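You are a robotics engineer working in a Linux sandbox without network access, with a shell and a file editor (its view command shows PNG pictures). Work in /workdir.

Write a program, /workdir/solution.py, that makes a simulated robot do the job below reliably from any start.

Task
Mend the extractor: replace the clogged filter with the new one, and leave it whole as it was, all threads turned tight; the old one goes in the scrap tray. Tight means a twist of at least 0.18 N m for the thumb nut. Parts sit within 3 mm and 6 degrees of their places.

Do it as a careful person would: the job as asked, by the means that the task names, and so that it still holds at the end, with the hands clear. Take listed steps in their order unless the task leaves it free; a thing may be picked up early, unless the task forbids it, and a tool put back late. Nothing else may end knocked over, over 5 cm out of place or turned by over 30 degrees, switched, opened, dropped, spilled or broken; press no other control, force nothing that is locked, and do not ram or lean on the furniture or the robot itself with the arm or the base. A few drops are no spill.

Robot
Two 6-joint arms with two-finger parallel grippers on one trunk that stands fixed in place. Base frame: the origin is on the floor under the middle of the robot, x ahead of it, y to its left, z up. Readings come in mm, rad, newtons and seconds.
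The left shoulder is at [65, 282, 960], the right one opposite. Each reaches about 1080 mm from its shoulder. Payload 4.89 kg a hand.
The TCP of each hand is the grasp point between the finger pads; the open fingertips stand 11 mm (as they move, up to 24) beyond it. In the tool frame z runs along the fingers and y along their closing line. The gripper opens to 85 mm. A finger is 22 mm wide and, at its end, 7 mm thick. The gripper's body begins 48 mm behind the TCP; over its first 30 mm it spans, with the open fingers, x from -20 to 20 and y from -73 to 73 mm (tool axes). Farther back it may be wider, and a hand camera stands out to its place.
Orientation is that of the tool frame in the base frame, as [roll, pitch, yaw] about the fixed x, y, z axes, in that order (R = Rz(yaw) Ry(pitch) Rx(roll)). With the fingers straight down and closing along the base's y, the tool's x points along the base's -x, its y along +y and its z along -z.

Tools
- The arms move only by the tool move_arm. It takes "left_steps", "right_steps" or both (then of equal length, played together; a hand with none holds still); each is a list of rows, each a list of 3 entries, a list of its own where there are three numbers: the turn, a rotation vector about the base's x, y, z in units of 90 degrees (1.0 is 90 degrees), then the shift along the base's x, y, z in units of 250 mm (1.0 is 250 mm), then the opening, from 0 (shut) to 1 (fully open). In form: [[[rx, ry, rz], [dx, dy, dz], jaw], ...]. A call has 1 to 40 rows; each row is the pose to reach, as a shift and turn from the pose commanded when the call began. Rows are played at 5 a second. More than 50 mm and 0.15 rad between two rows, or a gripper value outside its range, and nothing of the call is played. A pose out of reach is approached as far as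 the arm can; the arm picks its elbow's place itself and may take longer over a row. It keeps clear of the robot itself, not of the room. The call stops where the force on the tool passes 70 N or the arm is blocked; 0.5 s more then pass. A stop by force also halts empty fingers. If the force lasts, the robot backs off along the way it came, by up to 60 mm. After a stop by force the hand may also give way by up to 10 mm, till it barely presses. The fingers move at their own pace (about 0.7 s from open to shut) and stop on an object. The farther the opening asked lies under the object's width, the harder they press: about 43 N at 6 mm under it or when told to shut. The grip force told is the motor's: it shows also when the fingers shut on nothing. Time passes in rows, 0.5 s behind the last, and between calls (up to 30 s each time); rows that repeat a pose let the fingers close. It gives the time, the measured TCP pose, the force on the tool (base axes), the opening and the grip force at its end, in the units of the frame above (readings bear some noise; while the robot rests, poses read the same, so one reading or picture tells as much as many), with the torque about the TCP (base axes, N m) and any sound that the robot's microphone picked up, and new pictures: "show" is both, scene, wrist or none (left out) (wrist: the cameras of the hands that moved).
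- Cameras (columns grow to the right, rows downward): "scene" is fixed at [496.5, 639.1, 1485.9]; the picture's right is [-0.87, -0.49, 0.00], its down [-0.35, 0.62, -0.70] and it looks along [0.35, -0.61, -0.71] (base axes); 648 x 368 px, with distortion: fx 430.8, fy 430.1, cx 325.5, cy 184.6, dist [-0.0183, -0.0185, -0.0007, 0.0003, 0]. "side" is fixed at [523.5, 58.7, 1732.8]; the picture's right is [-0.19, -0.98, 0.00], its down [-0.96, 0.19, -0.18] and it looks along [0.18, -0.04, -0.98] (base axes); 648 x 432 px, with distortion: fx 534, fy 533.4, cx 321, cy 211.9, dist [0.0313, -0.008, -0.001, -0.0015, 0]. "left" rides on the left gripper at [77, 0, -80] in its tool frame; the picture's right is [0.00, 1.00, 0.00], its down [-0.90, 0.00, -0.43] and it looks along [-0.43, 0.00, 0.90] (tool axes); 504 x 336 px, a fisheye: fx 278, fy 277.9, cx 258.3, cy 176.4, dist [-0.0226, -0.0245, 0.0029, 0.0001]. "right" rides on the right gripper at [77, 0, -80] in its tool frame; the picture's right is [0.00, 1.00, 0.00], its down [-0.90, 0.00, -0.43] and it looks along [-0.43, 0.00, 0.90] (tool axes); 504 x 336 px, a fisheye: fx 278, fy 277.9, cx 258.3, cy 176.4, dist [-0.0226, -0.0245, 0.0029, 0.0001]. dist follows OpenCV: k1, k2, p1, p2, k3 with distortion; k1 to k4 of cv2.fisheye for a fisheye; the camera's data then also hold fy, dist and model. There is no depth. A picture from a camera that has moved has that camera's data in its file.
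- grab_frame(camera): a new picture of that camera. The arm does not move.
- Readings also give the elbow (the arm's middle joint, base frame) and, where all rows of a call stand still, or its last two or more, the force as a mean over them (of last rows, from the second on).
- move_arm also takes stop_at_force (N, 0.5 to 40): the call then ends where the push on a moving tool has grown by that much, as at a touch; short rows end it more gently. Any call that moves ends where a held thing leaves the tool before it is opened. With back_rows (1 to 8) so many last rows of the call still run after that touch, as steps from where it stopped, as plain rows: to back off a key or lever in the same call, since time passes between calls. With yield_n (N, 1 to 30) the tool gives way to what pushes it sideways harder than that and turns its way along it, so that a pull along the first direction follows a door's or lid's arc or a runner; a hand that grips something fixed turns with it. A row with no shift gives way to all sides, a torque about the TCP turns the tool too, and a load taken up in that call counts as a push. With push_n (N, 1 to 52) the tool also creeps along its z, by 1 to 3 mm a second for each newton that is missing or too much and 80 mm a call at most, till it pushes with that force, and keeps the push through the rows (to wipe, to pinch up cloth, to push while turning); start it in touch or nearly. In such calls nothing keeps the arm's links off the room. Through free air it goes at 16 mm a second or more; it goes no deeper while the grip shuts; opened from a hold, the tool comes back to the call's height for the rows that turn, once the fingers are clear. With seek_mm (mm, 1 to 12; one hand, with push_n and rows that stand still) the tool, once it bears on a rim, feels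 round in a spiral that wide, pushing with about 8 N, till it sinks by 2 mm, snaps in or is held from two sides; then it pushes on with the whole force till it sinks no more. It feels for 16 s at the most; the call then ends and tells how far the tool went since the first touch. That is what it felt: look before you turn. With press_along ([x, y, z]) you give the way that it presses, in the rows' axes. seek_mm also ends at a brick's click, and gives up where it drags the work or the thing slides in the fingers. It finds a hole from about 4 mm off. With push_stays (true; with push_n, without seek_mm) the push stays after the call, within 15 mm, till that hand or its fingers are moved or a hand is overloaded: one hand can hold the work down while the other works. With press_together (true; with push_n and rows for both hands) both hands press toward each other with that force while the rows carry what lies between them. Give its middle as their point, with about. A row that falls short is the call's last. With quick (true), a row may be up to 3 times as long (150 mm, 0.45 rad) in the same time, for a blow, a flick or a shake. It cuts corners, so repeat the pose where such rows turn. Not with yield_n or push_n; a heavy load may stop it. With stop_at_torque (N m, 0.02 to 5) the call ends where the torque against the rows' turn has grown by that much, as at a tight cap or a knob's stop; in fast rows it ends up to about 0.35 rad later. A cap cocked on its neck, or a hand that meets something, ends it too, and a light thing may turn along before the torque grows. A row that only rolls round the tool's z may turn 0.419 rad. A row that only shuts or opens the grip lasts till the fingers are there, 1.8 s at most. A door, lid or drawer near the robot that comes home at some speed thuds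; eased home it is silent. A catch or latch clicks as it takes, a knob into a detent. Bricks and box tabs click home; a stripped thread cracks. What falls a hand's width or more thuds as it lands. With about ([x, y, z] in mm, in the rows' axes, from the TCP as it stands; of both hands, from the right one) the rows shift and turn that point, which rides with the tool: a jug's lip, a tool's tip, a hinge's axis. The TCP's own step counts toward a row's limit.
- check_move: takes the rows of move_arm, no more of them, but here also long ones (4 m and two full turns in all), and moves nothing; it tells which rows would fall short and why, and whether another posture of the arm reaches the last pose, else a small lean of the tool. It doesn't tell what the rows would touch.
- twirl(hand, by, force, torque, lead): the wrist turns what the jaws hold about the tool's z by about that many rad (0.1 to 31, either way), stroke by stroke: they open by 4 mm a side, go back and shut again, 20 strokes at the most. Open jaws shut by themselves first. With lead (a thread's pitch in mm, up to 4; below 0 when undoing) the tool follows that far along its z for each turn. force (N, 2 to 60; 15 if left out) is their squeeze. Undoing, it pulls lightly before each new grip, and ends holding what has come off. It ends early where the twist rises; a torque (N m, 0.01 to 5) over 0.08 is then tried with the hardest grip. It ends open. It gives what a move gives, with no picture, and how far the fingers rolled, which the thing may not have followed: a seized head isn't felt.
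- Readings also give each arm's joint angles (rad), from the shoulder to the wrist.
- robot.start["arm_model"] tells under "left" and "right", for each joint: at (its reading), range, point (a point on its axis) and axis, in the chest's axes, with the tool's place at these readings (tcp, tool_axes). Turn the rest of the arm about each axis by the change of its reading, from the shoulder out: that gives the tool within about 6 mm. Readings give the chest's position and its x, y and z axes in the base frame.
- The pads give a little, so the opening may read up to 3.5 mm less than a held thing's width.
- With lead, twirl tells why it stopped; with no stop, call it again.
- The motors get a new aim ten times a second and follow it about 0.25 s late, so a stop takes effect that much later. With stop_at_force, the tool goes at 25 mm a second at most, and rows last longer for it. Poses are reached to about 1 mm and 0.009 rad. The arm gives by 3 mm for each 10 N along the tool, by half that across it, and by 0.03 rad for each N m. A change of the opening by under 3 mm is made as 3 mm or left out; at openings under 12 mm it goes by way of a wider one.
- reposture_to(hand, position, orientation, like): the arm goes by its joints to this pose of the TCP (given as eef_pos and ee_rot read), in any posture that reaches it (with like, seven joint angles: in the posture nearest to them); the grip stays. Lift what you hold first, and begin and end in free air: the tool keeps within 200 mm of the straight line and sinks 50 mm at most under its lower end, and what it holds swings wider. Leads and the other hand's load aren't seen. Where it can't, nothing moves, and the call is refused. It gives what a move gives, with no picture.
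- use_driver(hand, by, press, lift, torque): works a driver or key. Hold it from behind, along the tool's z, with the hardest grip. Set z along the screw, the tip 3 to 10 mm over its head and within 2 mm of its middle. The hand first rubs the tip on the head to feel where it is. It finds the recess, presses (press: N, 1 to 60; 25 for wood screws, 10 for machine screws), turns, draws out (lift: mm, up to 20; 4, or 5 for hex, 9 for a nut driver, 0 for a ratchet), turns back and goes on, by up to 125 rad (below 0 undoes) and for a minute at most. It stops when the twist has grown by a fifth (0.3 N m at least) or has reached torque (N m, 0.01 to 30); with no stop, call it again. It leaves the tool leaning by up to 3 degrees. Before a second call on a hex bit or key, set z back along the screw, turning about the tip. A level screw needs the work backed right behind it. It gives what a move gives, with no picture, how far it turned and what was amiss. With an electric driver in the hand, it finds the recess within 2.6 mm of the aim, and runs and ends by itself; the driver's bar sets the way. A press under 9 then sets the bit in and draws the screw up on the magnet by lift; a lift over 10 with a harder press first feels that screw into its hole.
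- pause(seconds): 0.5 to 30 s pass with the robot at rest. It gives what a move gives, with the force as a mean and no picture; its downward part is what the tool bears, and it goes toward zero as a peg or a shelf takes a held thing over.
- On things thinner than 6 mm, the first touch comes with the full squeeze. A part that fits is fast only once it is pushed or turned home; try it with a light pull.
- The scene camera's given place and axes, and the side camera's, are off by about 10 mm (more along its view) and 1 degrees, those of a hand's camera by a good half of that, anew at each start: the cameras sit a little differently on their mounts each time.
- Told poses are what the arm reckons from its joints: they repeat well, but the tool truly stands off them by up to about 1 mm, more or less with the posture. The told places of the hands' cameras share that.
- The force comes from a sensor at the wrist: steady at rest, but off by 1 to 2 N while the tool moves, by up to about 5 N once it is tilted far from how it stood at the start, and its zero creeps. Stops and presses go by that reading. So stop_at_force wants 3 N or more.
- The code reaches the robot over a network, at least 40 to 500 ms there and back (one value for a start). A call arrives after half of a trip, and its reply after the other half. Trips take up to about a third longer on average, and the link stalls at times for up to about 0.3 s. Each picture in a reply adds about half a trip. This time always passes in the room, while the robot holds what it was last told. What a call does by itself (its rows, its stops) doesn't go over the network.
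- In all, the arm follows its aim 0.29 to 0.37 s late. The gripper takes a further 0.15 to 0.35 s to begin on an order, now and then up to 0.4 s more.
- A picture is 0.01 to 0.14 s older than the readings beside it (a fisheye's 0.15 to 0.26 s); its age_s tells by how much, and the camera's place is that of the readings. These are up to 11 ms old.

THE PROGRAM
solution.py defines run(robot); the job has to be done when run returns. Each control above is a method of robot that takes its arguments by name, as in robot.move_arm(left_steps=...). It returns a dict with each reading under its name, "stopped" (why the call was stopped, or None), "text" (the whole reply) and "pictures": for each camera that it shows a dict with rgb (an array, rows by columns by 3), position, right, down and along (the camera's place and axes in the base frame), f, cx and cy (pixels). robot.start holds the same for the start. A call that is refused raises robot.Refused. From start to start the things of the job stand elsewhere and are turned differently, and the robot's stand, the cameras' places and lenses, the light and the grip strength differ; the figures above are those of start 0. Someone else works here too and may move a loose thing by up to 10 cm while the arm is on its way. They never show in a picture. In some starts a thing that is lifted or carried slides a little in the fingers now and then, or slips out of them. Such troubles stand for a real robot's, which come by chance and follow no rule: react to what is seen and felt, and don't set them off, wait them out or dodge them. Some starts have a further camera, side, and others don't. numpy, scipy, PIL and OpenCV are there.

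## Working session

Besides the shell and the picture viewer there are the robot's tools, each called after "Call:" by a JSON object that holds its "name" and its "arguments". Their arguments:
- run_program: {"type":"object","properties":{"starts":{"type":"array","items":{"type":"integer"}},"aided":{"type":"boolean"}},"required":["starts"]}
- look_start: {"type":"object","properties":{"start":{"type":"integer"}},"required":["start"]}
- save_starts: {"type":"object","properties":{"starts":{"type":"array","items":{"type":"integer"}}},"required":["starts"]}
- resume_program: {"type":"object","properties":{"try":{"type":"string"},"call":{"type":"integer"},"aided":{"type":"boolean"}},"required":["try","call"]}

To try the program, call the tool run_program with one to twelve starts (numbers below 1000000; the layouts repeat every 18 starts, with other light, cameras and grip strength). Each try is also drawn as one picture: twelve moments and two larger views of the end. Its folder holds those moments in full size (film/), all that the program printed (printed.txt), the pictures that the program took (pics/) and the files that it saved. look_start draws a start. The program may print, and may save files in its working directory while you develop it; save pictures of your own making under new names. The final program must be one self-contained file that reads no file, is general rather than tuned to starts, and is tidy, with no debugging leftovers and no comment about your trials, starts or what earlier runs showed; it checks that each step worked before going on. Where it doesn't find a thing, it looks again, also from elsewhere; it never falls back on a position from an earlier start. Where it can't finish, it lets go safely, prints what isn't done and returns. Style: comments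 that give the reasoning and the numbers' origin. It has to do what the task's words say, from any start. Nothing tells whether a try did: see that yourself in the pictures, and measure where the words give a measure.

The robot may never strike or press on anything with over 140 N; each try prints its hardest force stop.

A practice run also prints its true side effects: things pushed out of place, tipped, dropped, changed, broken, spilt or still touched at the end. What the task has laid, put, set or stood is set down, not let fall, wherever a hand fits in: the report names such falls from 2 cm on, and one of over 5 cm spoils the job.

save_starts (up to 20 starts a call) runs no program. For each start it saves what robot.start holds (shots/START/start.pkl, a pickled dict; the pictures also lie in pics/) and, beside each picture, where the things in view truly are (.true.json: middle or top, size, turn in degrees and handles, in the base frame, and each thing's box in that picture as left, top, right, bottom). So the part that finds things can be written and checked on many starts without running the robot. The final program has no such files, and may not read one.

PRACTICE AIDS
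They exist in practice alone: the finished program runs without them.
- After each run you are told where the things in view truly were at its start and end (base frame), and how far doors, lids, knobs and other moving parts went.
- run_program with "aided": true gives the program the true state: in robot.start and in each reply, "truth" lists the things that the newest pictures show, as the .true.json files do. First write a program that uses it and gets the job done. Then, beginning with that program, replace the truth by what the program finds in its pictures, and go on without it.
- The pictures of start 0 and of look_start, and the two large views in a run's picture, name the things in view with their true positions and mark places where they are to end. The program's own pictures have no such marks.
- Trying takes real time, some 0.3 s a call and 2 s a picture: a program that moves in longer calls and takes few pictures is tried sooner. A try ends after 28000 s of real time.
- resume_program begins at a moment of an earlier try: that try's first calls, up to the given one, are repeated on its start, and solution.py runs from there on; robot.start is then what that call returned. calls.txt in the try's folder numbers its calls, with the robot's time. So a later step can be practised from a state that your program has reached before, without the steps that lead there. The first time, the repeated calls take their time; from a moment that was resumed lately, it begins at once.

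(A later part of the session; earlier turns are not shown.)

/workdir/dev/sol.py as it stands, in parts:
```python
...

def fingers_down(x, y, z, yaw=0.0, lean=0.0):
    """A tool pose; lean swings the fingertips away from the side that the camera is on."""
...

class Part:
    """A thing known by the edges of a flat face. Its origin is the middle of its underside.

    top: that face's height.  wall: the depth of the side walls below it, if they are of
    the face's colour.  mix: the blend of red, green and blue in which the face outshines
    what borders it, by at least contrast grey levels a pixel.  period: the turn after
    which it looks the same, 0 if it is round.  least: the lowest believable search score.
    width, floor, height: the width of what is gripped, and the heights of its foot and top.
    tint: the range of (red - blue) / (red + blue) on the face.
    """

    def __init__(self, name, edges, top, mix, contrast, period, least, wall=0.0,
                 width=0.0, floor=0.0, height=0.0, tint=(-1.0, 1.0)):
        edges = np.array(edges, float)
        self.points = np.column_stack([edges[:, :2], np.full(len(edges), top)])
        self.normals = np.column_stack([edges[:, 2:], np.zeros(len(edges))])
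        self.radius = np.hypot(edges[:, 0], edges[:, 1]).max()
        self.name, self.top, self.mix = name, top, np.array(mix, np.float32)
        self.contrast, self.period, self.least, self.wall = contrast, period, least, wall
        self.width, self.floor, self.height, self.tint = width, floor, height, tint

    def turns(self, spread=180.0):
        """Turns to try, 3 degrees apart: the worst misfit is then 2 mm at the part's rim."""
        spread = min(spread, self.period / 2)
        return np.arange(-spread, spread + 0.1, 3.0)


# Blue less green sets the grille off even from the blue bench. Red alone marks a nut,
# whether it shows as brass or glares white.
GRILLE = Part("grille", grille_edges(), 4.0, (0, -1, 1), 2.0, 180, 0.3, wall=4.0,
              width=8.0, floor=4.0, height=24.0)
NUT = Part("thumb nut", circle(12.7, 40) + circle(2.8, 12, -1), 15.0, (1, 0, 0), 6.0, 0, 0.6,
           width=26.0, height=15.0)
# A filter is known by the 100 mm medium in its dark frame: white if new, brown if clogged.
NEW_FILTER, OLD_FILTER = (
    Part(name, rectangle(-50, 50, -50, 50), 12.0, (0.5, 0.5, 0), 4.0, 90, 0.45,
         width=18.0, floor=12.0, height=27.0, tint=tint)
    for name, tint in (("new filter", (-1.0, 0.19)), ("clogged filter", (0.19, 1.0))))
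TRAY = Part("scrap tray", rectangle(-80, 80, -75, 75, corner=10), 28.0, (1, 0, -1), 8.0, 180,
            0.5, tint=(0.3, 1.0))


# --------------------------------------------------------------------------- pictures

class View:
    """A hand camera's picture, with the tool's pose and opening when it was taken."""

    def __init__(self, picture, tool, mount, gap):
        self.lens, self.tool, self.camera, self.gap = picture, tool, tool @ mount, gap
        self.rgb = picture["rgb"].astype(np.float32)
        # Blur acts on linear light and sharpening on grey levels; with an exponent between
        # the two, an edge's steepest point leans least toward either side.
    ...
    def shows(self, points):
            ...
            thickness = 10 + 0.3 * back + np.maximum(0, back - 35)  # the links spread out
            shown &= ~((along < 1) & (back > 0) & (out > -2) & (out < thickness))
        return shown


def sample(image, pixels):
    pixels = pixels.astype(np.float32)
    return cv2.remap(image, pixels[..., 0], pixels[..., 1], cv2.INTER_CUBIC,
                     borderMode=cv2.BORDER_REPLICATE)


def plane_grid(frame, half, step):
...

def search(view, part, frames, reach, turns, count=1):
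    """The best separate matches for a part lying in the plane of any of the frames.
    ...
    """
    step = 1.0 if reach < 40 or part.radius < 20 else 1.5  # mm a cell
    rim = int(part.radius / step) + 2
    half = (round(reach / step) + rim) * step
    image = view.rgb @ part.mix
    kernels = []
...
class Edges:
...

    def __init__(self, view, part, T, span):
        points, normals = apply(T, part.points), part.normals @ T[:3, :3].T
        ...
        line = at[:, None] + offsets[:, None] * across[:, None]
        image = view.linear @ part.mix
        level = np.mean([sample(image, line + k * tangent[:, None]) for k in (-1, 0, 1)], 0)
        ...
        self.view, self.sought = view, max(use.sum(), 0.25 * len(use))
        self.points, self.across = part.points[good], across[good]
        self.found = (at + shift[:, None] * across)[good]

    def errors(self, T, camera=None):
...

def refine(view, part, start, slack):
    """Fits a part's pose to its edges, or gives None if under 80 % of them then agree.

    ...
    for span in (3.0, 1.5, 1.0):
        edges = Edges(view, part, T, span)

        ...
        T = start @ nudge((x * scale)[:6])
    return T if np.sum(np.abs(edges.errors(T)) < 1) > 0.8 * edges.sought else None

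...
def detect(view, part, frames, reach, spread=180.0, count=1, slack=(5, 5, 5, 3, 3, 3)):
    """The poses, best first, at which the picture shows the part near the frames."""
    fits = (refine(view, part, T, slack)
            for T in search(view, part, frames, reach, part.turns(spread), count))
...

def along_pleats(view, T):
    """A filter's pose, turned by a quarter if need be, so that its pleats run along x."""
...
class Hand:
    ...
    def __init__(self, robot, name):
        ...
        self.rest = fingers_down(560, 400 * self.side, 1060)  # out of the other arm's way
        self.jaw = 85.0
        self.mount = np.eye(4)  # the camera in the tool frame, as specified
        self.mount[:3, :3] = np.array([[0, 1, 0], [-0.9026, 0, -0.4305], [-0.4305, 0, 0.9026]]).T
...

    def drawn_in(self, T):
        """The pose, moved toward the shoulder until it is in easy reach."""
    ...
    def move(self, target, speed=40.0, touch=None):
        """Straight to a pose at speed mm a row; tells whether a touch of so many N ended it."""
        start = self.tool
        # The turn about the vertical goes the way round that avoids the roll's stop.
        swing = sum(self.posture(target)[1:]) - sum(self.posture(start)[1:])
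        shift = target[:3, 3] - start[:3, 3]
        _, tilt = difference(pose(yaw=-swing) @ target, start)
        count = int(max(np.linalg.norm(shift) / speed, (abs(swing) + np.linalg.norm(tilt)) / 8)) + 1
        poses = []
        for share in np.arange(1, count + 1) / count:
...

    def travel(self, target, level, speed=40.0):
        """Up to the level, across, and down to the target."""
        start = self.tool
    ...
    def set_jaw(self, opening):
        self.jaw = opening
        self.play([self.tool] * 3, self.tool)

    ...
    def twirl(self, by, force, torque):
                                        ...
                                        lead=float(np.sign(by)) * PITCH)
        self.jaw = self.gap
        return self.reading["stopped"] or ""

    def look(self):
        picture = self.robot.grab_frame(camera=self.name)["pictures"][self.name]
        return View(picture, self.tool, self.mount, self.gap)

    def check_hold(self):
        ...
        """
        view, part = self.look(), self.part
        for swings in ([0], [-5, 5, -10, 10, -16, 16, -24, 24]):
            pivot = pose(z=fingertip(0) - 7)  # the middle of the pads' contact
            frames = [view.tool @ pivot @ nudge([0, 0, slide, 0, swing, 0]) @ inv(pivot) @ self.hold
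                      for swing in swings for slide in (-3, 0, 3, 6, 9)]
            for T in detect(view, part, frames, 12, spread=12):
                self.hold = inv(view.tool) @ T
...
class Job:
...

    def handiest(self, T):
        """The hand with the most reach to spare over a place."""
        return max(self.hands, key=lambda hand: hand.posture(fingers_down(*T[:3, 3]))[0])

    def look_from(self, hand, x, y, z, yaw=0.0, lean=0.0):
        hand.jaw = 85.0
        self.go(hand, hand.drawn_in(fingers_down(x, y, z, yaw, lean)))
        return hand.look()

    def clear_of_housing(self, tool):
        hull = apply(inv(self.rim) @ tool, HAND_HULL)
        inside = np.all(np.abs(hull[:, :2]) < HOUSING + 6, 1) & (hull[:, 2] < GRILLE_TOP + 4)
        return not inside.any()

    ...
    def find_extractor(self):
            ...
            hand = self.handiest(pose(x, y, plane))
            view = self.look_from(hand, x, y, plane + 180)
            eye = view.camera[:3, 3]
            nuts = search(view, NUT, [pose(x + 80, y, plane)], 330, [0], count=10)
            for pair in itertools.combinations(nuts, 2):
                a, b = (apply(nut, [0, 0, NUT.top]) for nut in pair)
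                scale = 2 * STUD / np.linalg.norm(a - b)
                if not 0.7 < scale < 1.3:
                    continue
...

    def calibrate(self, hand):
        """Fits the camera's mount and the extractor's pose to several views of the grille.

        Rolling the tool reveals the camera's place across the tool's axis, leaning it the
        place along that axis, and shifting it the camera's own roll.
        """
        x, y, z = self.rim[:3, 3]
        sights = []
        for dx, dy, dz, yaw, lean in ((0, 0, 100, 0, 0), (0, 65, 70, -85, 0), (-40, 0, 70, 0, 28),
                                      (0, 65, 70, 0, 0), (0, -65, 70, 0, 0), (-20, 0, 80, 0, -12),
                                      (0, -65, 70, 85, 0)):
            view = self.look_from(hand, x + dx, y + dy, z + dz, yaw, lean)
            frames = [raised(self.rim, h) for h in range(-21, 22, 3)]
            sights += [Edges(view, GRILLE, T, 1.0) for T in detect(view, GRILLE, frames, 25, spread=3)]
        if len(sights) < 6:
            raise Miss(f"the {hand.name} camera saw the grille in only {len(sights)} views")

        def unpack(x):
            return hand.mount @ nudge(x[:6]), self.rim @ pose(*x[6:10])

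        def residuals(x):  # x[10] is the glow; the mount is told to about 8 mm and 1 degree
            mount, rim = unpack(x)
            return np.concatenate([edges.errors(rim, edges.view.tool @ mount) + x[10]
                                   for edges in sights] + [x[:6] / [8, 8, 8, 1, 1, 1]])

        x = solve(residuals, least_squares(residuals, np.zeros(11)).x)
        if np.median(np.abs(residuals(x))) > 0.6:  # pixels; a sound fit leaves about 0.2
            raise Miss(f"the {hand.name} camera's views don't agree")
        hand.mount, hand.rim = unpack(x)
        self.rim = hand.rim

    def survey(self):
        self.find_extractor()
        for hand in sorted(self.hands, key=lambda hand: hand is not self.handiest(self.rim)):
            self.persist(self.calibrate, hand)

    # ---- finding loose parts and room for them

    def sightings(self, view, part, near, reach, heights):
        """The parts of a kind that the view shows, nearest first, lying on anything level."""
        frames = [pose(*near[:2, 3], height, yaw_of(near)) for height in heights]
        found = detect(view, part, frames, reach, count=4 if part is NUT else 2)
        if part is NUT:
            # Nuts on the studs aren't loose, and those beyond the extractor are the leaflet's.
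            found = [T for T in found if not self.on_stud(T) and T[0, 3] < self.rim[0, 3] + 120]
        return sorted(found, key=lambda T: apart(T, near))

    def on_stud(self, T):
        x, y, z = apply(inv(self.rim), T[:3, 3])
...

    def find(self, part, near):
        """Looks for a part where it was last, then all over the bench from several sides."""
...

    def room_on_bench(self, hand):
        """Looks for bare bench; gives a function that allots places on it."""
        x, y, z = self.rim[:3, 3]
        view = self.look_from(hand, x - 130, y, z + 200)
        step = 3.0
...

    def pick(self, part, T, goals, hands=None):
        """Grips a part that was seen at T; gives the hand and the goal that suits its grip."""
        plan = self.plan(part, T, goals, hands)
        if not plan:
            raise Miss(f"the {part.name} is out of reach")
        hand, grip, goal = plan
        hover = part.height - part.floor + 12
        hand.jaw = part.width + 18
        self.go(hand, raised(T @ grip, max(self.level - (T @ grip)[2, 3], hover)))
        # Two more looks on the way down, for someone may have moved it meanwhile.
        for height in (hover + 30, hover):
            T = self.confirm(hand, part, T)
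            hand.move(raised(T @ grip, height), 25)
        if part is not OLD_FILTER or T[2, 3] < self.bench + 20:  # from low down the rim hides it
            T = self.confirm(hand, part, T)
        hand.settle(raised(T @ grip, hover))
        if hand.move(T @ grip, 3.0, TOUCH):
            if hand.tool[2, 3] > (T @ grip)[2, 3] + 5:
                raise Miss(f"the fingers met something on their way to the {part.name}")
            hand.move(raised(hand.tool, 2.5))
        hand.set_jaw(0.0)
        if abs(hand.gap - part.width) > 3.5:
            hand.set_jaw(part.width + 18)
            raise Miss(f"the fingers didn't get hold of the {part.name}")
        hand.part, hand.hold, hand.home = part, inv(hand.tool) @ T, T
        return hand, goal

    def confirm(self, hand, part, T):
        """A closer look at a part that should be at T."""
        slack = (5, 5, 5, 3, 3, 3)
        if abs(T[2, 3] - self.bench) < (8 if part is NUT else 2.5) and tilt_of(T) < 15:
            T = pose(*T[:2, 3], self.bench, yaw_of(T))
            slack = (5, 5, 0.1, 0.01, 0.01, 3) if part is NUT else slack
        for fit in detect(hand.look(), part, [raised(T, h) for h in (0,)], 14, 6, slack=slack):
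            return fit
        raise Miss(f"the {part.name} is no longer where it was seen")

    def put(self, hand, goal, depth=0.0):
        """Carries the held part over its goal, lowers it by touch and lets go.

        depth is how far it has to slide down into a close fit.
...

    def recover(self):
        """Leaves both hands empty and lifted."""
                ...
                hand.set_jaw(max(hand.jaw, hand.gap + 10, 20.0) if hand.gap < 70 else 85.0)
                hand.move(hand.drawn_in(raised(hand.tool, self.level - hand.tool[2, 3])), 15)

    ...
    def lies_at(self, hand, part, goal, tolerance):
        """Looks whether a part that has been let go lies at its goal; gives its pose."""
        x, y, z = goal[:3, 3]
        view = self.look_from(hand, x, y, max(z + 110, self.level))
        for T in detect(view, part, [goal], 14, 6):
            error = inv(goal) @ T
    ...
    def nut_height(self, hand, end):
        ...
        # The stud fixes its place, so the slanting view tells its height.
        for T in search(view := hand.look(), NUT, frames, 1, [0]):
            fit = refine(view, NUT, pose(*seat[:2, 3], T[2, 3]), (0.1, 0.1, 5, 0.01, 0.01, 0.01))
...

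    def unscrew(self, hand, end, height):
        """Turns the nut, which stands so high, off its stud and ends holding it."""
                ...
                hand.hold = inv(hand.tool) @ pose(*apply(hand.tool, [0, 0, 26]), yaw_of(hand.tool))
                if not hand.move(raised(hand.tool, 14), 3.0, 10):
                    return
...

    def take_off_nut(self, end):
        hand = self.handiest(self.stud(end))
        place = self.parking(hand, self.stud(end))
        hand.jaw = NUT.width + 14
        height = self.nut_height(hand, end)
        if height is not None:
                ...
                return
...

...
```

View /workdir/dev/g.png

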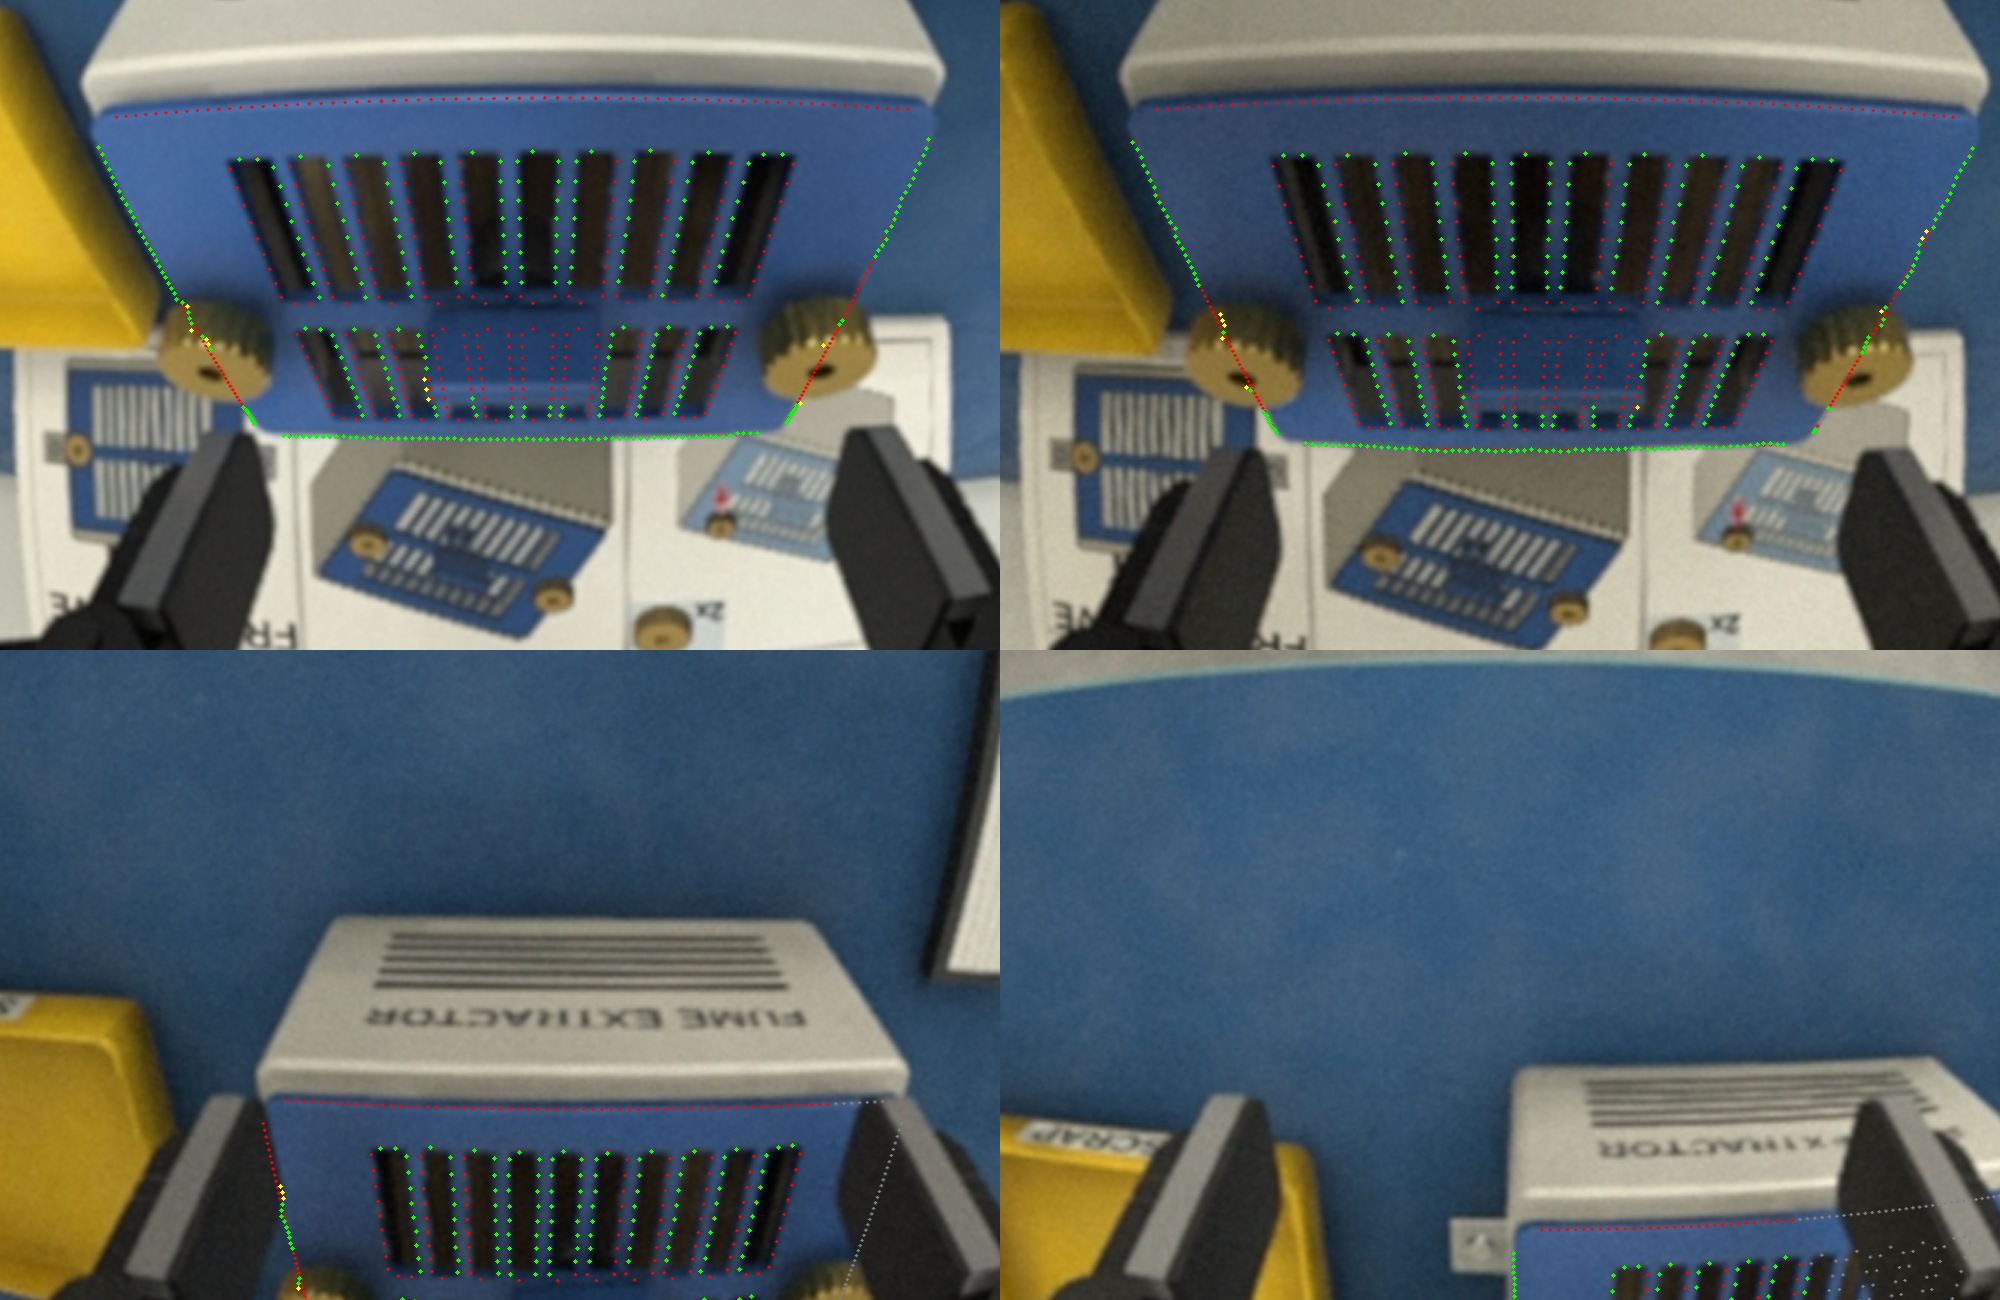

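```bash
cd /workdir/dev && cat > t11.py <<'E'
from off import *
crops=[]
for run in ('009_start0','009_start10','009_start14'):
    V=load(run)
    cal={}
    for d in V: cal[d['hand']]=d['mount']
    for i,d in enumerate(V):
        v=mk(d,cal[d['hand']])
        for t in d['truth'] or []:
            if t['name']=='thumb nut':
                c=np.array(t['centre'])+[0,0,7.5]
                if not v.shows(c[None])[0]: continue
                P=apply(pose(*c),[[8*np.cos(a),8*np.sin(a),0] for a in np.arange(12)*np.pi/6])
                col=np.median(sample(v.rgb,v.pixels(P)[None])[0],0)
                p=v.pixels(c); im=cv2.getRectSubPix(v.lens['rgb'][...,::-1].copy(),(50,50),tuple(float(x) for x in p))
                im=cv2.resize(im,(125,125),interpolation=cv2.INTER_CUBIC)
                cv2.putText(im,'%d %d %d'%tuple(col),(2,120),0,0.4,(0,0,255),1)
                crops.append((col.sum(),im))
crops.sort(key=lambda c:-c[0]); print(len(crops))
sheet([c[1] for c in crops[:36]]+[c[1] for c in crops[36::6]][:36],12)
E
python3 t11.py
```

```text
205
```

View /workdir/dev/g.png

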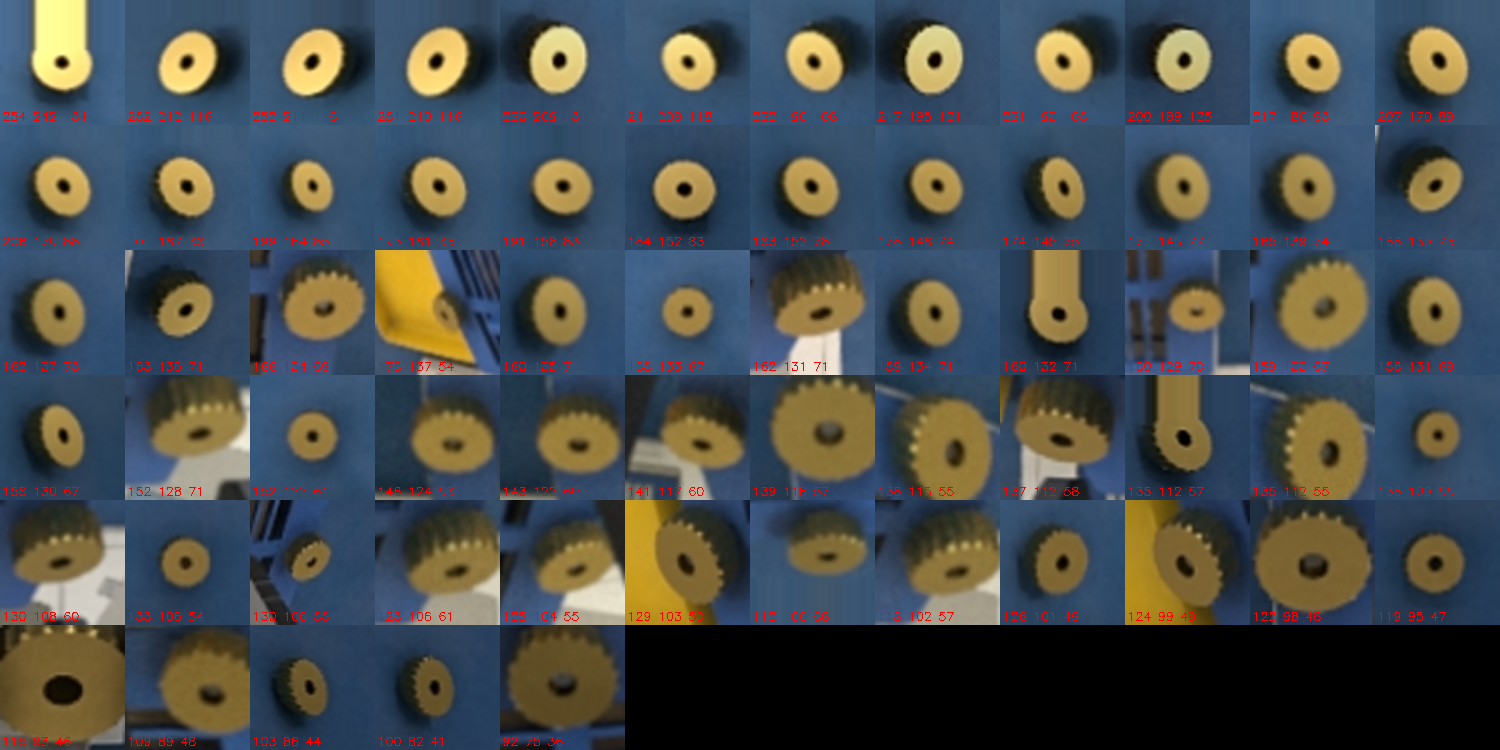

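```bash
cd /workdir/dev && cp sol.py sol_v1.py && python3 - <<'E'
import re
s=open('sol.py').read()
def rep(a,b,n=1):
    global s
    assert s.count(a)>=1,a
    assert n==0 or s.count(a)==n,(s.count(a),a)
    s=s.replace(a,b)
def between(a,b,new):
    global s
    i=s.index(a); j=s.index(b,i)
    s=s[:i]+new+s[j:]

rep('''def fingers_down(''','''def between(T, other, share):
    """The pose so far along the way from T to the other."""
    shift, turn = difference(other, T)
    return pose(*(T[:3, 3] + share * shift)) @ nudge([0, 0, 0, *(share * turn)]) @ pose(*-T[:3, 3]) @ T


def fingers_down(''')

between('class Part:','# --------------------------------------------------------------------------- pictures','''class Part:
    """A thing known by the edges of a flat face. Its origin is the middle of its underside.

    top: that face's height.  mixes: blends of red, green and blue, in one of which the face
    outshines what borders it by at least contrast grey levels a pixel.  period: the turn
    after which it looks the same, 0 if it is round.  least: the lowest believable search
    score.  agree: the share of its edges that have to fit.  rough: how uneven they are.
    wall: the depth of the side walls below the face, if they are of its colour.
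    width, floor, height: the width of what is gripped, and the heights of its foot and top.
    half: half the length and width of the whole.
    tint: the range of (red - blue) / (red + blue) on the face.
    """

    def __init__(self, name, edges, top, mixes, contrast, period, least, half, agree=0.8,
                 rough=0.0, wall=0.0, width=0.0, floor=0.0, height=0.0, tint=(-1.0, 1.0)):
        edges = np.array(edges, float)
        self.points = np.column_stack([edges[:, :2], np.full(len(edges), top)])
        self.normals = np.column_stack([edges[:, 2:], np.zeros(len(edges))])
        self.radius = np.hypot(edges[:, 0], edges[:, 1]).max()
        self.name, self.top, self.mixes = name, top, np.array(mixes, np.float32)
        self.contrast, self.period, self.least, self.half = contrast, period, least, np.array(half)
        self.agree, self.rough, self.wall = agree, rough, wall
        self.width, self.floor, self.height, self.tint = width, floor, height, tint

    def turns(self, spread=180.0):
        """Turns to try, 3 degrees apart: the worst misfit is then 2 mm at the part's rim."""
        spread = min(spread, self.period / 2)
        return np.arange(-spread, spread + 0.1, 3.0)


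# Blue less green sets the grille off even from the blue bench. Seen at a slant, its handle
# and the nuts hide up to a quarter of its edges.
GRILLE = Part("grille", grille_edges(), 4.0, [(0, -1, 1)], 2.0, 180, 0.3, (75, 62), agree=0.65,
              wall=4.0, width=8.0, floor=4.0, height=24.0)
# Red less blue marks brass, and red alone brass that glares white. The rim is knurled.
NUT = Part("thumb nut", circle(12.7, 40) + circle(2.8, 12, -1), 15.0, [(1, 0, -1), (1, 0, 0)],
           4.0, 0, 0.6, (13, 13), agree=0.7, rough=0.6, width=26.0, height=15.0)
# A filter is known by the 100 mm medium in its dark frame: white if new, brown if clogged.
NEW_FILTER, OLD_FILTER = (
    Part(name, rectangle(-50, 50, -50, 50), 12.0, [(0.5, 0.5, 0)], 4.0, 90, 0.45, (55, 55),
         width=18.0, floor=12.0, height=27.0, tint=tint)
    for name, tint in (("new filter", (-1.0, 0.19)), ("clogged filter", (0.19, 1.0))))
TRAY = Part("scrap tray", rectangle(-80, 80, -75, 75, corner=10), 28.0, [(1, 0, -1)], 8.0, 180,
            0.5, (80, 75), agree=0.7, rough=1.5, tint=(0.3, 1.0))


''')

rep('''    """A hand camera's picture, with the tool's pose and opening when it was taken."""

    def __init__(self, picture, tool, mount, gap):
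        self.lens, self.tool, self.camera, self.gap = picture, tool, tool @ mount, gap
''','''    """A hand camera's picture, with the tool's pose and opening when it was taken."""

    def __init__(self, picture, tool, mount, gap, screen=None):
        self.lens, self.tool, self.camera, self.gap = picture, tool, tool @ mount, gap
        self.screen = screen  # a part in the way, and its pose
''')
rep('''            shown &= ~((along < 1) & (back > 0) & (out > -2) & (out < thickness))
        return shown
''','''            shown &= ~((along < 1) & (back > 0) & (out > -2) & (out < thickness))
        if self.screen:
            part, T = self.screen
            eye = apply(inv(T), self.camera[:3, 3])
            ray = apply(inv(T), points) - eye
            for height in (0, part.top):
                through = eye + ray * (height - eye[2]) / np.minimum(ray[..., 2:], -1e-6)
                shown &= np.any(np.abs(through[..., :2]) > part.half + 3, -1)
        return shown
''')
rep('def search(view, part, frames, reach, turns, count=1):','def search(view, part, mix, frames, reach, turns, count=1):')
rep('step = 1.0 if reach < 40 or part.radius < 20 else 1.5  # mm a cell','step = 1.0 if reach < 40 or part.radius < 20 else 2.0  # mm a cell')
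rep('image = view.rgb @ part.mix','image = view.rgb @ mix')
rep('def __init__(self, view, part, T, span):','def __init__(self, view, part, mix, T, span):')
rep('image = view.linear @ part.mix','image = view.linear @ mix')
rep('''        self.points, self.across = part.points[good], across[good]
        self.found = (at + shift[:, None] * across)[good]
''','''        self.points, self.found = part.points[good], (at + shift[:, None] * across)[good]
        self.across = (across / np.maximum(1, part.rough * np.abs(per_mm))[:, None])[good]
''')
rep('''def refine(view, part, start, slack):
    """Fits a part's pose to its edges, or gives None if under 80 % of them then agree.''','''def refine(view, part, mix, start, slack):
    """Fits a part's pose to its edges, or gives None if too few of them then agree.''')
rep('edges = Edges(view, part, T, span)','edges = Edges(view, part, mix, T, span + part.rough)')
rep('> 0.8 * edges.sought','> part.agree * edges.sought')
between('''    fits = (refine(view, part, T, slack)''','def along_pleats','''    for mix in part.mixes:
        fits = [refine(view, part, mix, T, slack)
                for T in search(view, part, mix, frames, reach, part.turns(spread), count)]
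        yield from (T for T in fits
                    if T is not None and part.tint[0] < tint(view, part, T) < part.tint[1])


''')

rep('''        self.jaw = 85.0
        self.mount = np.eye(4)''','''        self.aim, self.jaw = self.tool, 85.0  # the pose and the opening last commanded
        self.mount = np.eye(4)''')

between('''    def drawn_in(self, T):''','''    def travel(self''','''    def within_reach(self, T, distance):
        """The pose, swung toward the shoulder until it is in easy reach.

        It swings about the point so far beyond the TCP, which thus stays in the picture.
        """
        pivot = pose(*apply(T, [0, 0, distance]))
        axis = np.cross([0, 0, 1], self.shoulder - pivot[:3, 3])
        axis /= np.linalg.norm(axis)
        for angle in range(0, 31, 2):
            swung = pivot @ nudge([0, 0, 0, *(angle * axis)]) @ inv(pivot) @ T
            swung[2, 3] = T[2, 3]
            if self.posture(swung)[0] > 15:
                return swung
        return self.drawn_in(swung)

    def drawn_in(self, T):
        """The pose, shifted toward the shoulder until it is in reach."""
        while self.posture(T)[0] < 6:
            inward = self.shoulder[:2] - T[:2, 3]
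            T = pose(*(5 * inward / np.linalg.norm(inward))) @ T
        return T

    def play(self, poses, touch=None):
        """One move_arm call through the poses; tells whether a touch ended it."""
        rows = []
        for T in poses:
            shift, turn = difference(T, self.aim)
            rows.append([(turn / 90).tolist(), (shift / 250).tolist(), self.jaw / 85])
        options = {"stop_at_force": touch} if touch else {}
        self.reading = self.robot.move_arm(**{f"{self.name}_steps": rows}, **options)
        stop = self.reading["stopped"]
        # Rows count from the commanded pose, which the robot doesn't tell. The joints stick
        # about 0.3 mm off it, so the reckoning is only drawn part of the way to each reading.
        off = np.linalg.norm(self.tool[:3, 3] - poses[-1][:3, 3])
        self.aim = between(poses[-1], self.tool, 1.0 if stop or off > 3 else 0.3)
        if self.part and self.gap < self.part.width - 4.5:  # the pads give by 3.5 at most
            name, self.part = self.part.name, None
            raise Miss(f"the {name} slipped out of the fingers")
        if (stop and not touch) or (off > 6 and not stop):
            raise Miss(f"the {self.name} arm fell short: {stop or 'out of reach'}")
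        return bool(stop)

    def move(self, target, speed=40.0, touch=None):
        """Straight to a pose at speed mm a row; tells whether a touch of so many N ended it."""
        start = self.aim
        # The turn about the vertical goes the way round that avoids the roll's stop.
        swing = sum(self.posture(target)[1:]) - sum(self.posture(start)[1:])
        shift = target[:3, 3] - start[:3, 3]
        _, tilt = difference(pose(yaw=-swing) @ target, start)
        count = int(max(np.linalg.norm(shift) / speed, (abs(swing) + np.linalg.norm(tilt)) / 8)) + 1
        poses = []
        for share in np.arange(1, count + 1) / count:
            T = pose(yaw=swing * share) @ nudge([0, 0, 0, *(tilt * share)]) @ start
            T[:3, 3] = start[:3, 3] + shift * share
            poses.append(T)
        poses.append(target)  # one row at rest, for the arm follows 0.3 s late
        size = 40 if abs(swing) < 140 else 18  # a rotation vector can't pass half a turn
        return any(self.play(poses[first:first + size], touch)
                   for first in range(0, len(poses), size))

    def lower(self, target, speed=5.0):
        """A move that should meet nothing, but is close to things."""
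        if self.move(target, speed, TOUCH):
            raise Miss(f"the {self.name} hand met something in its way")

''')
rep('''        start = self.tool
        if start[2, 3] < level - 2:
            self.move(raised(start, level - start[2, 3]), speed / 2)
        self.move(raised(target, max(0.0, level - target[2, 3])), speed)
        if target[2, 3] < level:
            self.move(target, speed / 2)
''','''        if self.aim[2, 3] < level - 4:
            self.move(self.drawn_in(raised(self.aim, level - self.aim[2, 3])), speed / 2)
        self.move(raised(target, max(0.0, level - target[2, 3])), speed)
''')
rep('''"""Up to the level, across, and down to the target."""''','''"""Up to the level and across to the target, or to over it if it lies lower."""''')
rep('self.play([self.tool] * 3, self.tool)','self.play([self.aim] * 3)')
rep('''        self.jaw = self.gap
        return self.reading["stopped"] or ""''','''        self.aim, self.jaw = self.tool, self.gap
        return self.reading["stopped"] or ""''')
rep('''        return View(picture, self.tool, self.mount, self.gap)
''','''        screen = (self.part, self.tool @ self.hold) if self.part else None
        return View(picture, self.tool, self.mount, self.gap, screen)
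''')
rep('''        view, part = self.look(), self.part
''','''        view, part = self.look(), self.part
        view.screen = None
''')
rep('''for T in detect(view, part, frames, 12, spread=12):''','''for T in detect(view, part, frames, 12, spread=12, slack=(3, 3, 3, 2, 2, 3)):''')

between('''    def handiest(self, T):''','''    def clear_of_housing''','''    def handiest(self, T):
        """The hand that is busy, or else the one with the most reach to spare over a place."""
        return max(self.hands, key=lambda hand: (hand.part is not None,
                                                 hand.posture(fingers_down(*T[:3, 3]))[0]))

    def look_from(self, hand, x, y, z, height, yaw=0.0):
        """A picture with the TCP so high over a point, but not under the level of travel."""
        height = max(height, self.level - z)
        hand.jaw = 0.0 if hand.part else 85.0
        self.go(hand, hand.within_reach(fingers_down(x, y, z + height, yaw), height))
        return hand.look()

''')
rep('view = self.look_from(hand, x, y, plane + 180)','view = self.look_from(hand, x, y, plane, 180)')
rep('''            nuts = search(view, NUT, [pose(x + 80, y, plane)], 330, [0], count=10)
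''','''            nuts = [nut for mix in NUT.mixes
                    for nut in search(view, NUT, mix, [pose(x + 80, y, plane)], 330, [0], count=10)]
''')
rep('''                scale = 2 * STUD / np.linalg.norm(a - b)
''','''                scale = 2 * STUD / max(np.linalg.norm(a - b), 1.0)
''')

between('''    def calibrate(self, hand):''','''    # ---- finding loose parts''','''    def calibrate(self, hand):
        """Fits the camera's mount and the extractor's pose to several views of the grille.

        Rolling the tool reveals the camera's place across the tool's axis, and shifting it
        the camera's own roll. Its place along that axis follows from the grille's height.
        """
        x, y, z = self.rim[:3, 3]
        sights = []
        for dx, dy, height, yaw in ((0, 0, 130, 0), (0, 65, 70, -85), (0, 65, 70, 0), (40, 0, 70, 0),
                                    (0, -65, 70, 0), (0, -65, 70, 85)):
            view = self.look_from(hand, x + dx, y + dy, z, height, yaw)
            frames = [raised(self.rim, h) for h in range(-21, 22, 3)]
            sights += [Edges(view, GRILLE, GRILLE.mixes[0], T, 1.0)
                       for T in detect(view, GRILLE, frames, 25, spread=3)]
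        if len(sights) < 5:
            raise Miss(f"the {hand.name} camera saw the grille in only {len(sights)} views")

        def unpack(x):
            return hand.mount @ nudge(x[:6]), self.rim @ pose(x[6], x[7], 0, x[8])

        def residuals(x):  # x[9] is the glow; the mount is told to about 8 mm and 1 degree
            mount, rim = unpack(x)
            return np.concatenate([edges.errors(rim, edges.view.tool @ mount) + x[9]
                                   for edges in sights] + [x[:6] / [8, 8, 8, 1, 1, 1]])

        x = solve(residuals, least_squares(residuals, np.zeros(10)).x)
        if np.median(np.abs(residuals(x))) > 0.6:  # pixels; a sound fit leaves about 0.2
            raise Miss(f"the {hand.name} camera's views don't agree")
        hand.mount, hand.rim = unpack(x)

    def feel_grille(self, hand):
        """Finds the rim's true height by a touch of the fingertips on the grille's cross bar."""
        hand.jaw = 64.0  # 14 mm clear of the handle, and as much of the nuts
        top = fingers_down(*self.rim[:3, 3], yaw_of(self.rim) - 90)
        top = raised(top, GRILLE_TOP + fingertip(hand.jaw))
        self.go(hand, top)
        hand.lower(raised(top, 22))  # the uncalibrated camera may be 15 mm out
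        if not hand.move(raised(top, -22), 1.0, TOUCH):
            raise Miss("the fingers didn't feel the grille")
        self.rim[2, 3] = hand.tool[2, 3] - fingertip(hand.gap) - GRILLE_TOP

    def survey(self):
        self.find_extractor()
        first = self.handiest(self.rim)
        self.feel_grille(first)
        for hand in sorted(self.hands, key=lambda hand: hand is not first):
            self.persist(self.calibrate, hand)
        self.rim = first.rim

''')

between('''    def sightings(self''','''    def on_stud''','''    def sightings(self, view, part, near, reach, heights):
        """The parts of a kind that the view shows, nearest first, lying on anything level."""
        frames = [pose(*near[:2, 3], height, yaw_of(near)) for height in heights]
        found = list(detect(view, part, frames, reach, count=4 if part is NUT else 2))
        if part is NUT:
            # Nuts on the studs aren't loose, and those beyond the extractor are the leaflet's.
            found = [T for T in found if not self.on_stud(T) and T[0, 3] < self.rim[0, 3] + 120]
        return sorted(found, key=lambda T: apart(T, near))

''')
between('''    def find(self, part, near):''','''    def room_on_bench''','''    def find(self, part, near=None):
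        """Looks for a part where it was last, then all over the bench from several sides."""
        spots = [(pose(dx, dy, BENCH) @ self.rim, 230, yaw) for dx, dy, yaw in (
            (-110, 0, 0), (-60, 200, -30), (-60, -200, 30), (30, 120, -90), (30, -120, 90),
            (-60, 330, 0), (-60, -330, 0))]
        if near is not None:
            spots.insert(0, (near, 140, 0))
        for heights in ([], self.bench + np.arange(10.0, 101.0, 10.0))[:1 if part is TRAY else 2]:
            for over, height, yaw in spots:
                hand = self.handiest(over)
                view = self.look_from(hand, *over[:3, 3], height, yaw)
                for T in self.sightings(view, part, over, 1.3 * height, [over[2, 3], *heights]):
                    return T, view
        raise Stuck(f"the {part.name} isn't to be seen")

''')
rep('view = self.look_from(hand, x - 130, y, z + 200)','view = self.look_from(hand, x - 130, y, z, 200)')
open('sol.py','w').write(s)
E
grep -n "def parking" sol.py
```

```text
729:    def parking(self, hand, stud=None):
```

```bash
cd /workdir/dev && python3 - <<'E'
s=open('sol.py').read()
def rep(a,b,n=1):
    global s
    assert s.count(a)>=1,a
    assert n==0 or s.count(a)==n,(s.count(a),a)
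    s=s.replace(a,b)
def between(a,b,new):
    global s
    i=s.index(a); j=s.index(b,i)
    s=s[:i]+new+s[j:]

between('''    def pick(self, part, T, goals''','''    def recover(self):''','''    def pick(self, part, T, goals, hands=None):
        """Grips a part that was seen at T; gives the hand and the goal that suits its grip."""
        plan = self.plan(part, T, goals, hands)
        if not plan:
            raise Miss(f"the {part.name} is out of reach")
        hand, grip, goal = plan
        hover = part.height - part.floor + 12
        hand.jaw = part.width + 18
        self.go(hand, raised(T @ grip, hover))
        # It is looked at again on the way down, for someone may have moved it meanwhile.
        for height in (hover + 30, hover):
            T = self.confirm(hand, part, T)
            if hand.aim[2, 3] > (T @ grip)[2, 3] + height:
                hand.move(raised(T @ grip, height), 25)
        if not self.in_well(T):  # from low down the rim would hide it
            T = self.confirm(hand, part, T)
        hand.move(raised(T @ grip, hover - 6))
        if hand.move(T @ grip, 3.0, TOUCH):
            if hand.tool[2, 3] > (T @ grip)[2, 3] + 5:
                raise Miss(f"the fingers met something on their way to the {part.name}")
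            hand.move(raised(hand.aim, 2.5))
        hand.set_jaw(0.0)
        if abs(hand.gap - part.width) > 3.5:
            hand.set_jaw(part.width + 18)
            raise Miss(f"the fingers didn't get hold of the {part.name}")
        hand.part, hand.hold, hand.home = part, inv(hand.tool) @ T, T
        return hand, goal

    def in_well(self, T):
        return apart(T, self.rim) < 3 and abs(T[2, 3] - self.rim[2, 3] - WELL_FLOOR) < 3

    def confirm(self, hand, part, T):
        """A closer look at a part that should be at T."""
        slack = (5, 5, 5, 3, 3, 3)
        if part is NUT and abs(T[2, 3] - self.bench) < 8:  # too small to show its height well
            T, slack = pose(*T[:2, 3], self.bench, yaw_of(T)), (5, 5, 0.1, 0.01, 0.01, 0.01)
        for fit in detect(hand.look(), part, [T], 14, 6, slack=slack):
            return fit
        raise Miss(f"the {part.name} is no longer where it was seen")

    def put(self, hand, goal, depth=0.0):
        """Carries the held part over its goal, lowers it by touch and lets go.

        depth is how far it has to slide down into a close fit.
        """
        part = hand.part
        self.go(hand, goal @ inv(hand.hold))
        for offset in FEEL_AROUND if depth else FEEL_AROUND[:2]:
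            # It may slide in the fingers at any time, so they are checked at each height.
            for height in (depth + 12, depth + 4) if depth else (12,):
                hand.check_hold()
                target = goal @ pose(*offset) @ inv(hand.hold)
                hand.lower(raised(target, height))
            touched = hand.move(raised(target, -6), 1.5, TOUCH)
            # A nut that has caught on the stud's chamfer stands 3.5 mm high or more.
            if touched and hand.tool[2, 3] - target[2, 3] < (2.2 if depth else 4):
                hand.let_go()
                return
            hand.move(raised(target, depth + 14), 8)
        raise Miss(f"the {part.name} doesn't go down into its place")

    def put_aside(self, hand):
        """Lowers whatever is held at its home until it touches, and lets go."""
        target = hand.drawn_in(hand.home @ inv(hand.hold))
        self.go(hand, target)
        hand.move(raised(target, -10), 3.0, TOUCH)
        hand.let_go()

''')
rep('''hand.move(hand.drawn_in(raised(hand.tool, self.level - hand.tool[2, 3])), 15)''','''hand.move(hand.drawn_in(raised(hand.aim, self.level - hand.aim[2, 3])), 15)''')
rep('''        x, y, z = goal[:3, 3]
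        view = self.look_from(hand, x, y, max(z + 110, self.level))
''','''        view = self.look_from(hand, *goal[:3, 3], 110)
''')
between('''        for T in search(view := hand.look()''','''    def unscrew(self''','''        view = hand.look()
        for mix in NUT.mixes:
            for T in search(view, NUT, mix, frames, 1, [0]):
                fit = refine(view, NUT, mix, pose(*seat[:2, 3], T[2, 3]), (0.1, 0.1, 5, 0.01, 0.01, 0.01))
                if fit is not None:
                    return fit[2, 3] - seat[2, 3]
        return None

    def straddle(self, hand, end, height):
        """Stands the open fingers upright around the stud, their tips height over the grille."""
        seat = self.stud(end, hand)
        target = fingers_down(*seat[:2, 3], seat[2, 3] + fingertip(0) + height, yaw_of(hand.aim))
        if not hand.reaches(target):  # twirl may have left the roll near its stop
            target = target @ pose(yaw=20 * np.sign(hand.posture(target)[2]))
        hand.lower(target)

''')
rep('if not hand.move(raised(hand.tool, 14), 3.0, 10):','if not hand.move(raised(hand.aim, 14), 3.0, 10):')
between('''    def take_off_nut(self''','''    def fit_nut(self''','''    def take_off_nut(self, end):
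        hand = self.handiest(self.stud(end))
        hand.jaw = NUT.width + 14
        height = self.nut_height(hand, end)
        if height is not None:
            hand.home = self.stud(end, hand, THREAD_START)
            self.unscrew(hand, end, height if height > 2 else 0.0)
        else:  # it has slipped out of the fingers
            T, _ = self.find(NUT, self.stud(end))
            if T[2, 3] < self.bench + 8:
                self.places[end] = T
                return
            hand, _ = self.pick(NUT, T, [T])
        hand.home = place = self.parking(hand, self.stud(end))
        self.put(hand, pose(*place[:3, 3], yaw_of(hand.tool @ hand.hold) - yaw_of(hand.tool)))
        self.places[end] = place

''')
rep('if hand.move(raised(hand.tool, STUD_TIP + 4), 4.0, 15):','if hand.move(raised(hand.aim, STUD_TIP + 4), 4.0, 15):')
between('''    def scrap_old_filter''','''    def fit_grille''','''    def find_tray(self):
        T, _ = self.find(TRAY, self.places.get(TRAY))
        self.places[TRAY] = pose(*T[:2, 3], self.bench, yaw_of(T))
        return raised(self.places[TRAY], TRAY_FLOOR)

    def scrap_old_filter(self):
        floor = self.find_tray()
        T, view = self.find(OLD_FILTER, self.places.get(OLD_FILTER, raised(self.rim, WELL_FLOOR)))
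        if self.in_well(T):
            self.pleats = 90 * round((yaw_of(along_pleats(view, T)) - yaw_of(self.rim)) / 90)
        if apart(T, floor) < 25 and T[2, 3] < floor[2, 3] + 3 and tilt_of(T) < 3:
            return
        hand, goal = self.pick(OLD_FILTER, T, [floor @ pose(yaw=turn) for turn in range(0, 360, 90)])
        hand.home = goal
        self.put(hand, goal)
        self.places[OLD_FILTER] = goal
        self.lies_at(hand, OLD_FILTER, goal, 12)

    def fit_new_filter(self):
        T, _ = self.find(NEW_FILTER, self.places.get(NEW_FILTER))
        T, view = self.find(NEW_FILTER, T)  # from close by, the pleats show
        self.places[NEW_FILTER] = T = along_pleats(view, T)
        turns = (self.pleats, self.pleats + 180)
        hand, goal = self.pick(NEW_FILTER, T, [self.rim @ pose(0, 0, WELL_FLOOR, t) for t in turns])
        goal = hand.rim @ inv(self.rim) @ goal
        self.put(hand, goal, -WELL_FLOOR)
        self.lies_at(hand, NEW_FILTER, goal, 2.5)

''')
open('sol.py','w').write(s)

t=open('tail.py').read()
t=t.replace("o = _detect(view, part, *a, **k);","o = list(_detect(view, part, *a, **k));")
t=t.replace("lambda s, o, h, e: L('FEEL', h.name, _f(h.rim))","lambda s, o, h: L('FEEL', h.name, _f(s.rim))")
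t=t.replace("fr = [f.name for f in _tb.extract_stack()[-6:-1] if f.name not in ('play',)]","fr = [f.name for f in _tb.extract_stack()[-9:-1] if f.name not in ('play','<genexpr>','g','move','travel')]")
t=t.replace("L('  ', n[:5], '>'.join(fr[-3:]), h[0], r[h+'_eef_pos'], r[h+'_ee_rot'], 'F', r[h+'_force'], 'Tz', r[h+'_torque'][2], 'gap', r[h+'_finger_gap'], r[h+'_grip_force'], (r['stopped'] or '')[:90], ex or '')",
 "L(' ', '>'.join(fr[-2:]), h[0], *r[h+'_eef_pos'], '|', *np.round(np.degrees(r[h+'_ee_rot']),1), 'F', *r[h+'_force'], 'T', r[h+'_torque'][2], 'g', r[h+'_finger_gap'], (r['stopped'] or '').replace('the force on the tool changed by as much as was asked','TOUCH').replace('stopped in ','')[:70], ex or '')")
open('tail.py','w').write(t)
E
sh mk.sh; cat > t12.py <<'E'
from off import *
for run in ('009_start0','009_start10'):
    V=load(run)
    for i,d in enumerate(V):
        if d['by']=='check_hold' and d['part']=='thumb nut':
            h=Hand.__new__(Hand); h.part=NUT; h.hold=d['hold']; v=mk(d); h.look=lambda: v
            t0=time.time()
            try: h.check_hold(); print(f(v.tool@h.hold),f(h.hold),[t['centre'] for t in d['truth'] if t['name']=='thumb nut'],time.time()-t0)
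            except Miss as m: print(m)
E
python3 t12.py
```

```text
ok
[681.66 205.95 863.34] yaw 0.18 tilt 0.5 [-0.59  0.06 24.36] yaw 0.02 tilt 179.7 [[681.0, 206.0, 870.0], [807.0, 14.0, 831.0]] 0.10558271408081055
[670.6   59.05 863.04] yaw 0.08 tilt 1.6 [ 1.37  0.11 24.76] yaw 0.01 tilt 178.2 [[681.0, 206.0, 748.0], [671.0, 59.0, 869.0]] 0.12162637710571289
[724.72  -3.71 862.63] yaw -0.21 tilt 0.8 [ 0.14  0.3  25.37] yaw 0.01 tilt 179.6 [[724.0, -4.0, 870.0], [857.0, -136.0, 831.0]] 0.13811349868774414
[724.34 -95.03 864.85] yaw 0.24 tilt 0.5 [ 1.23  0.18 23.74] yaw 0.02 tilt 179.9 [[724.0, -5.0, 748.0], [724.0, -95.0, 871.0]] 0.13003253936767578
```

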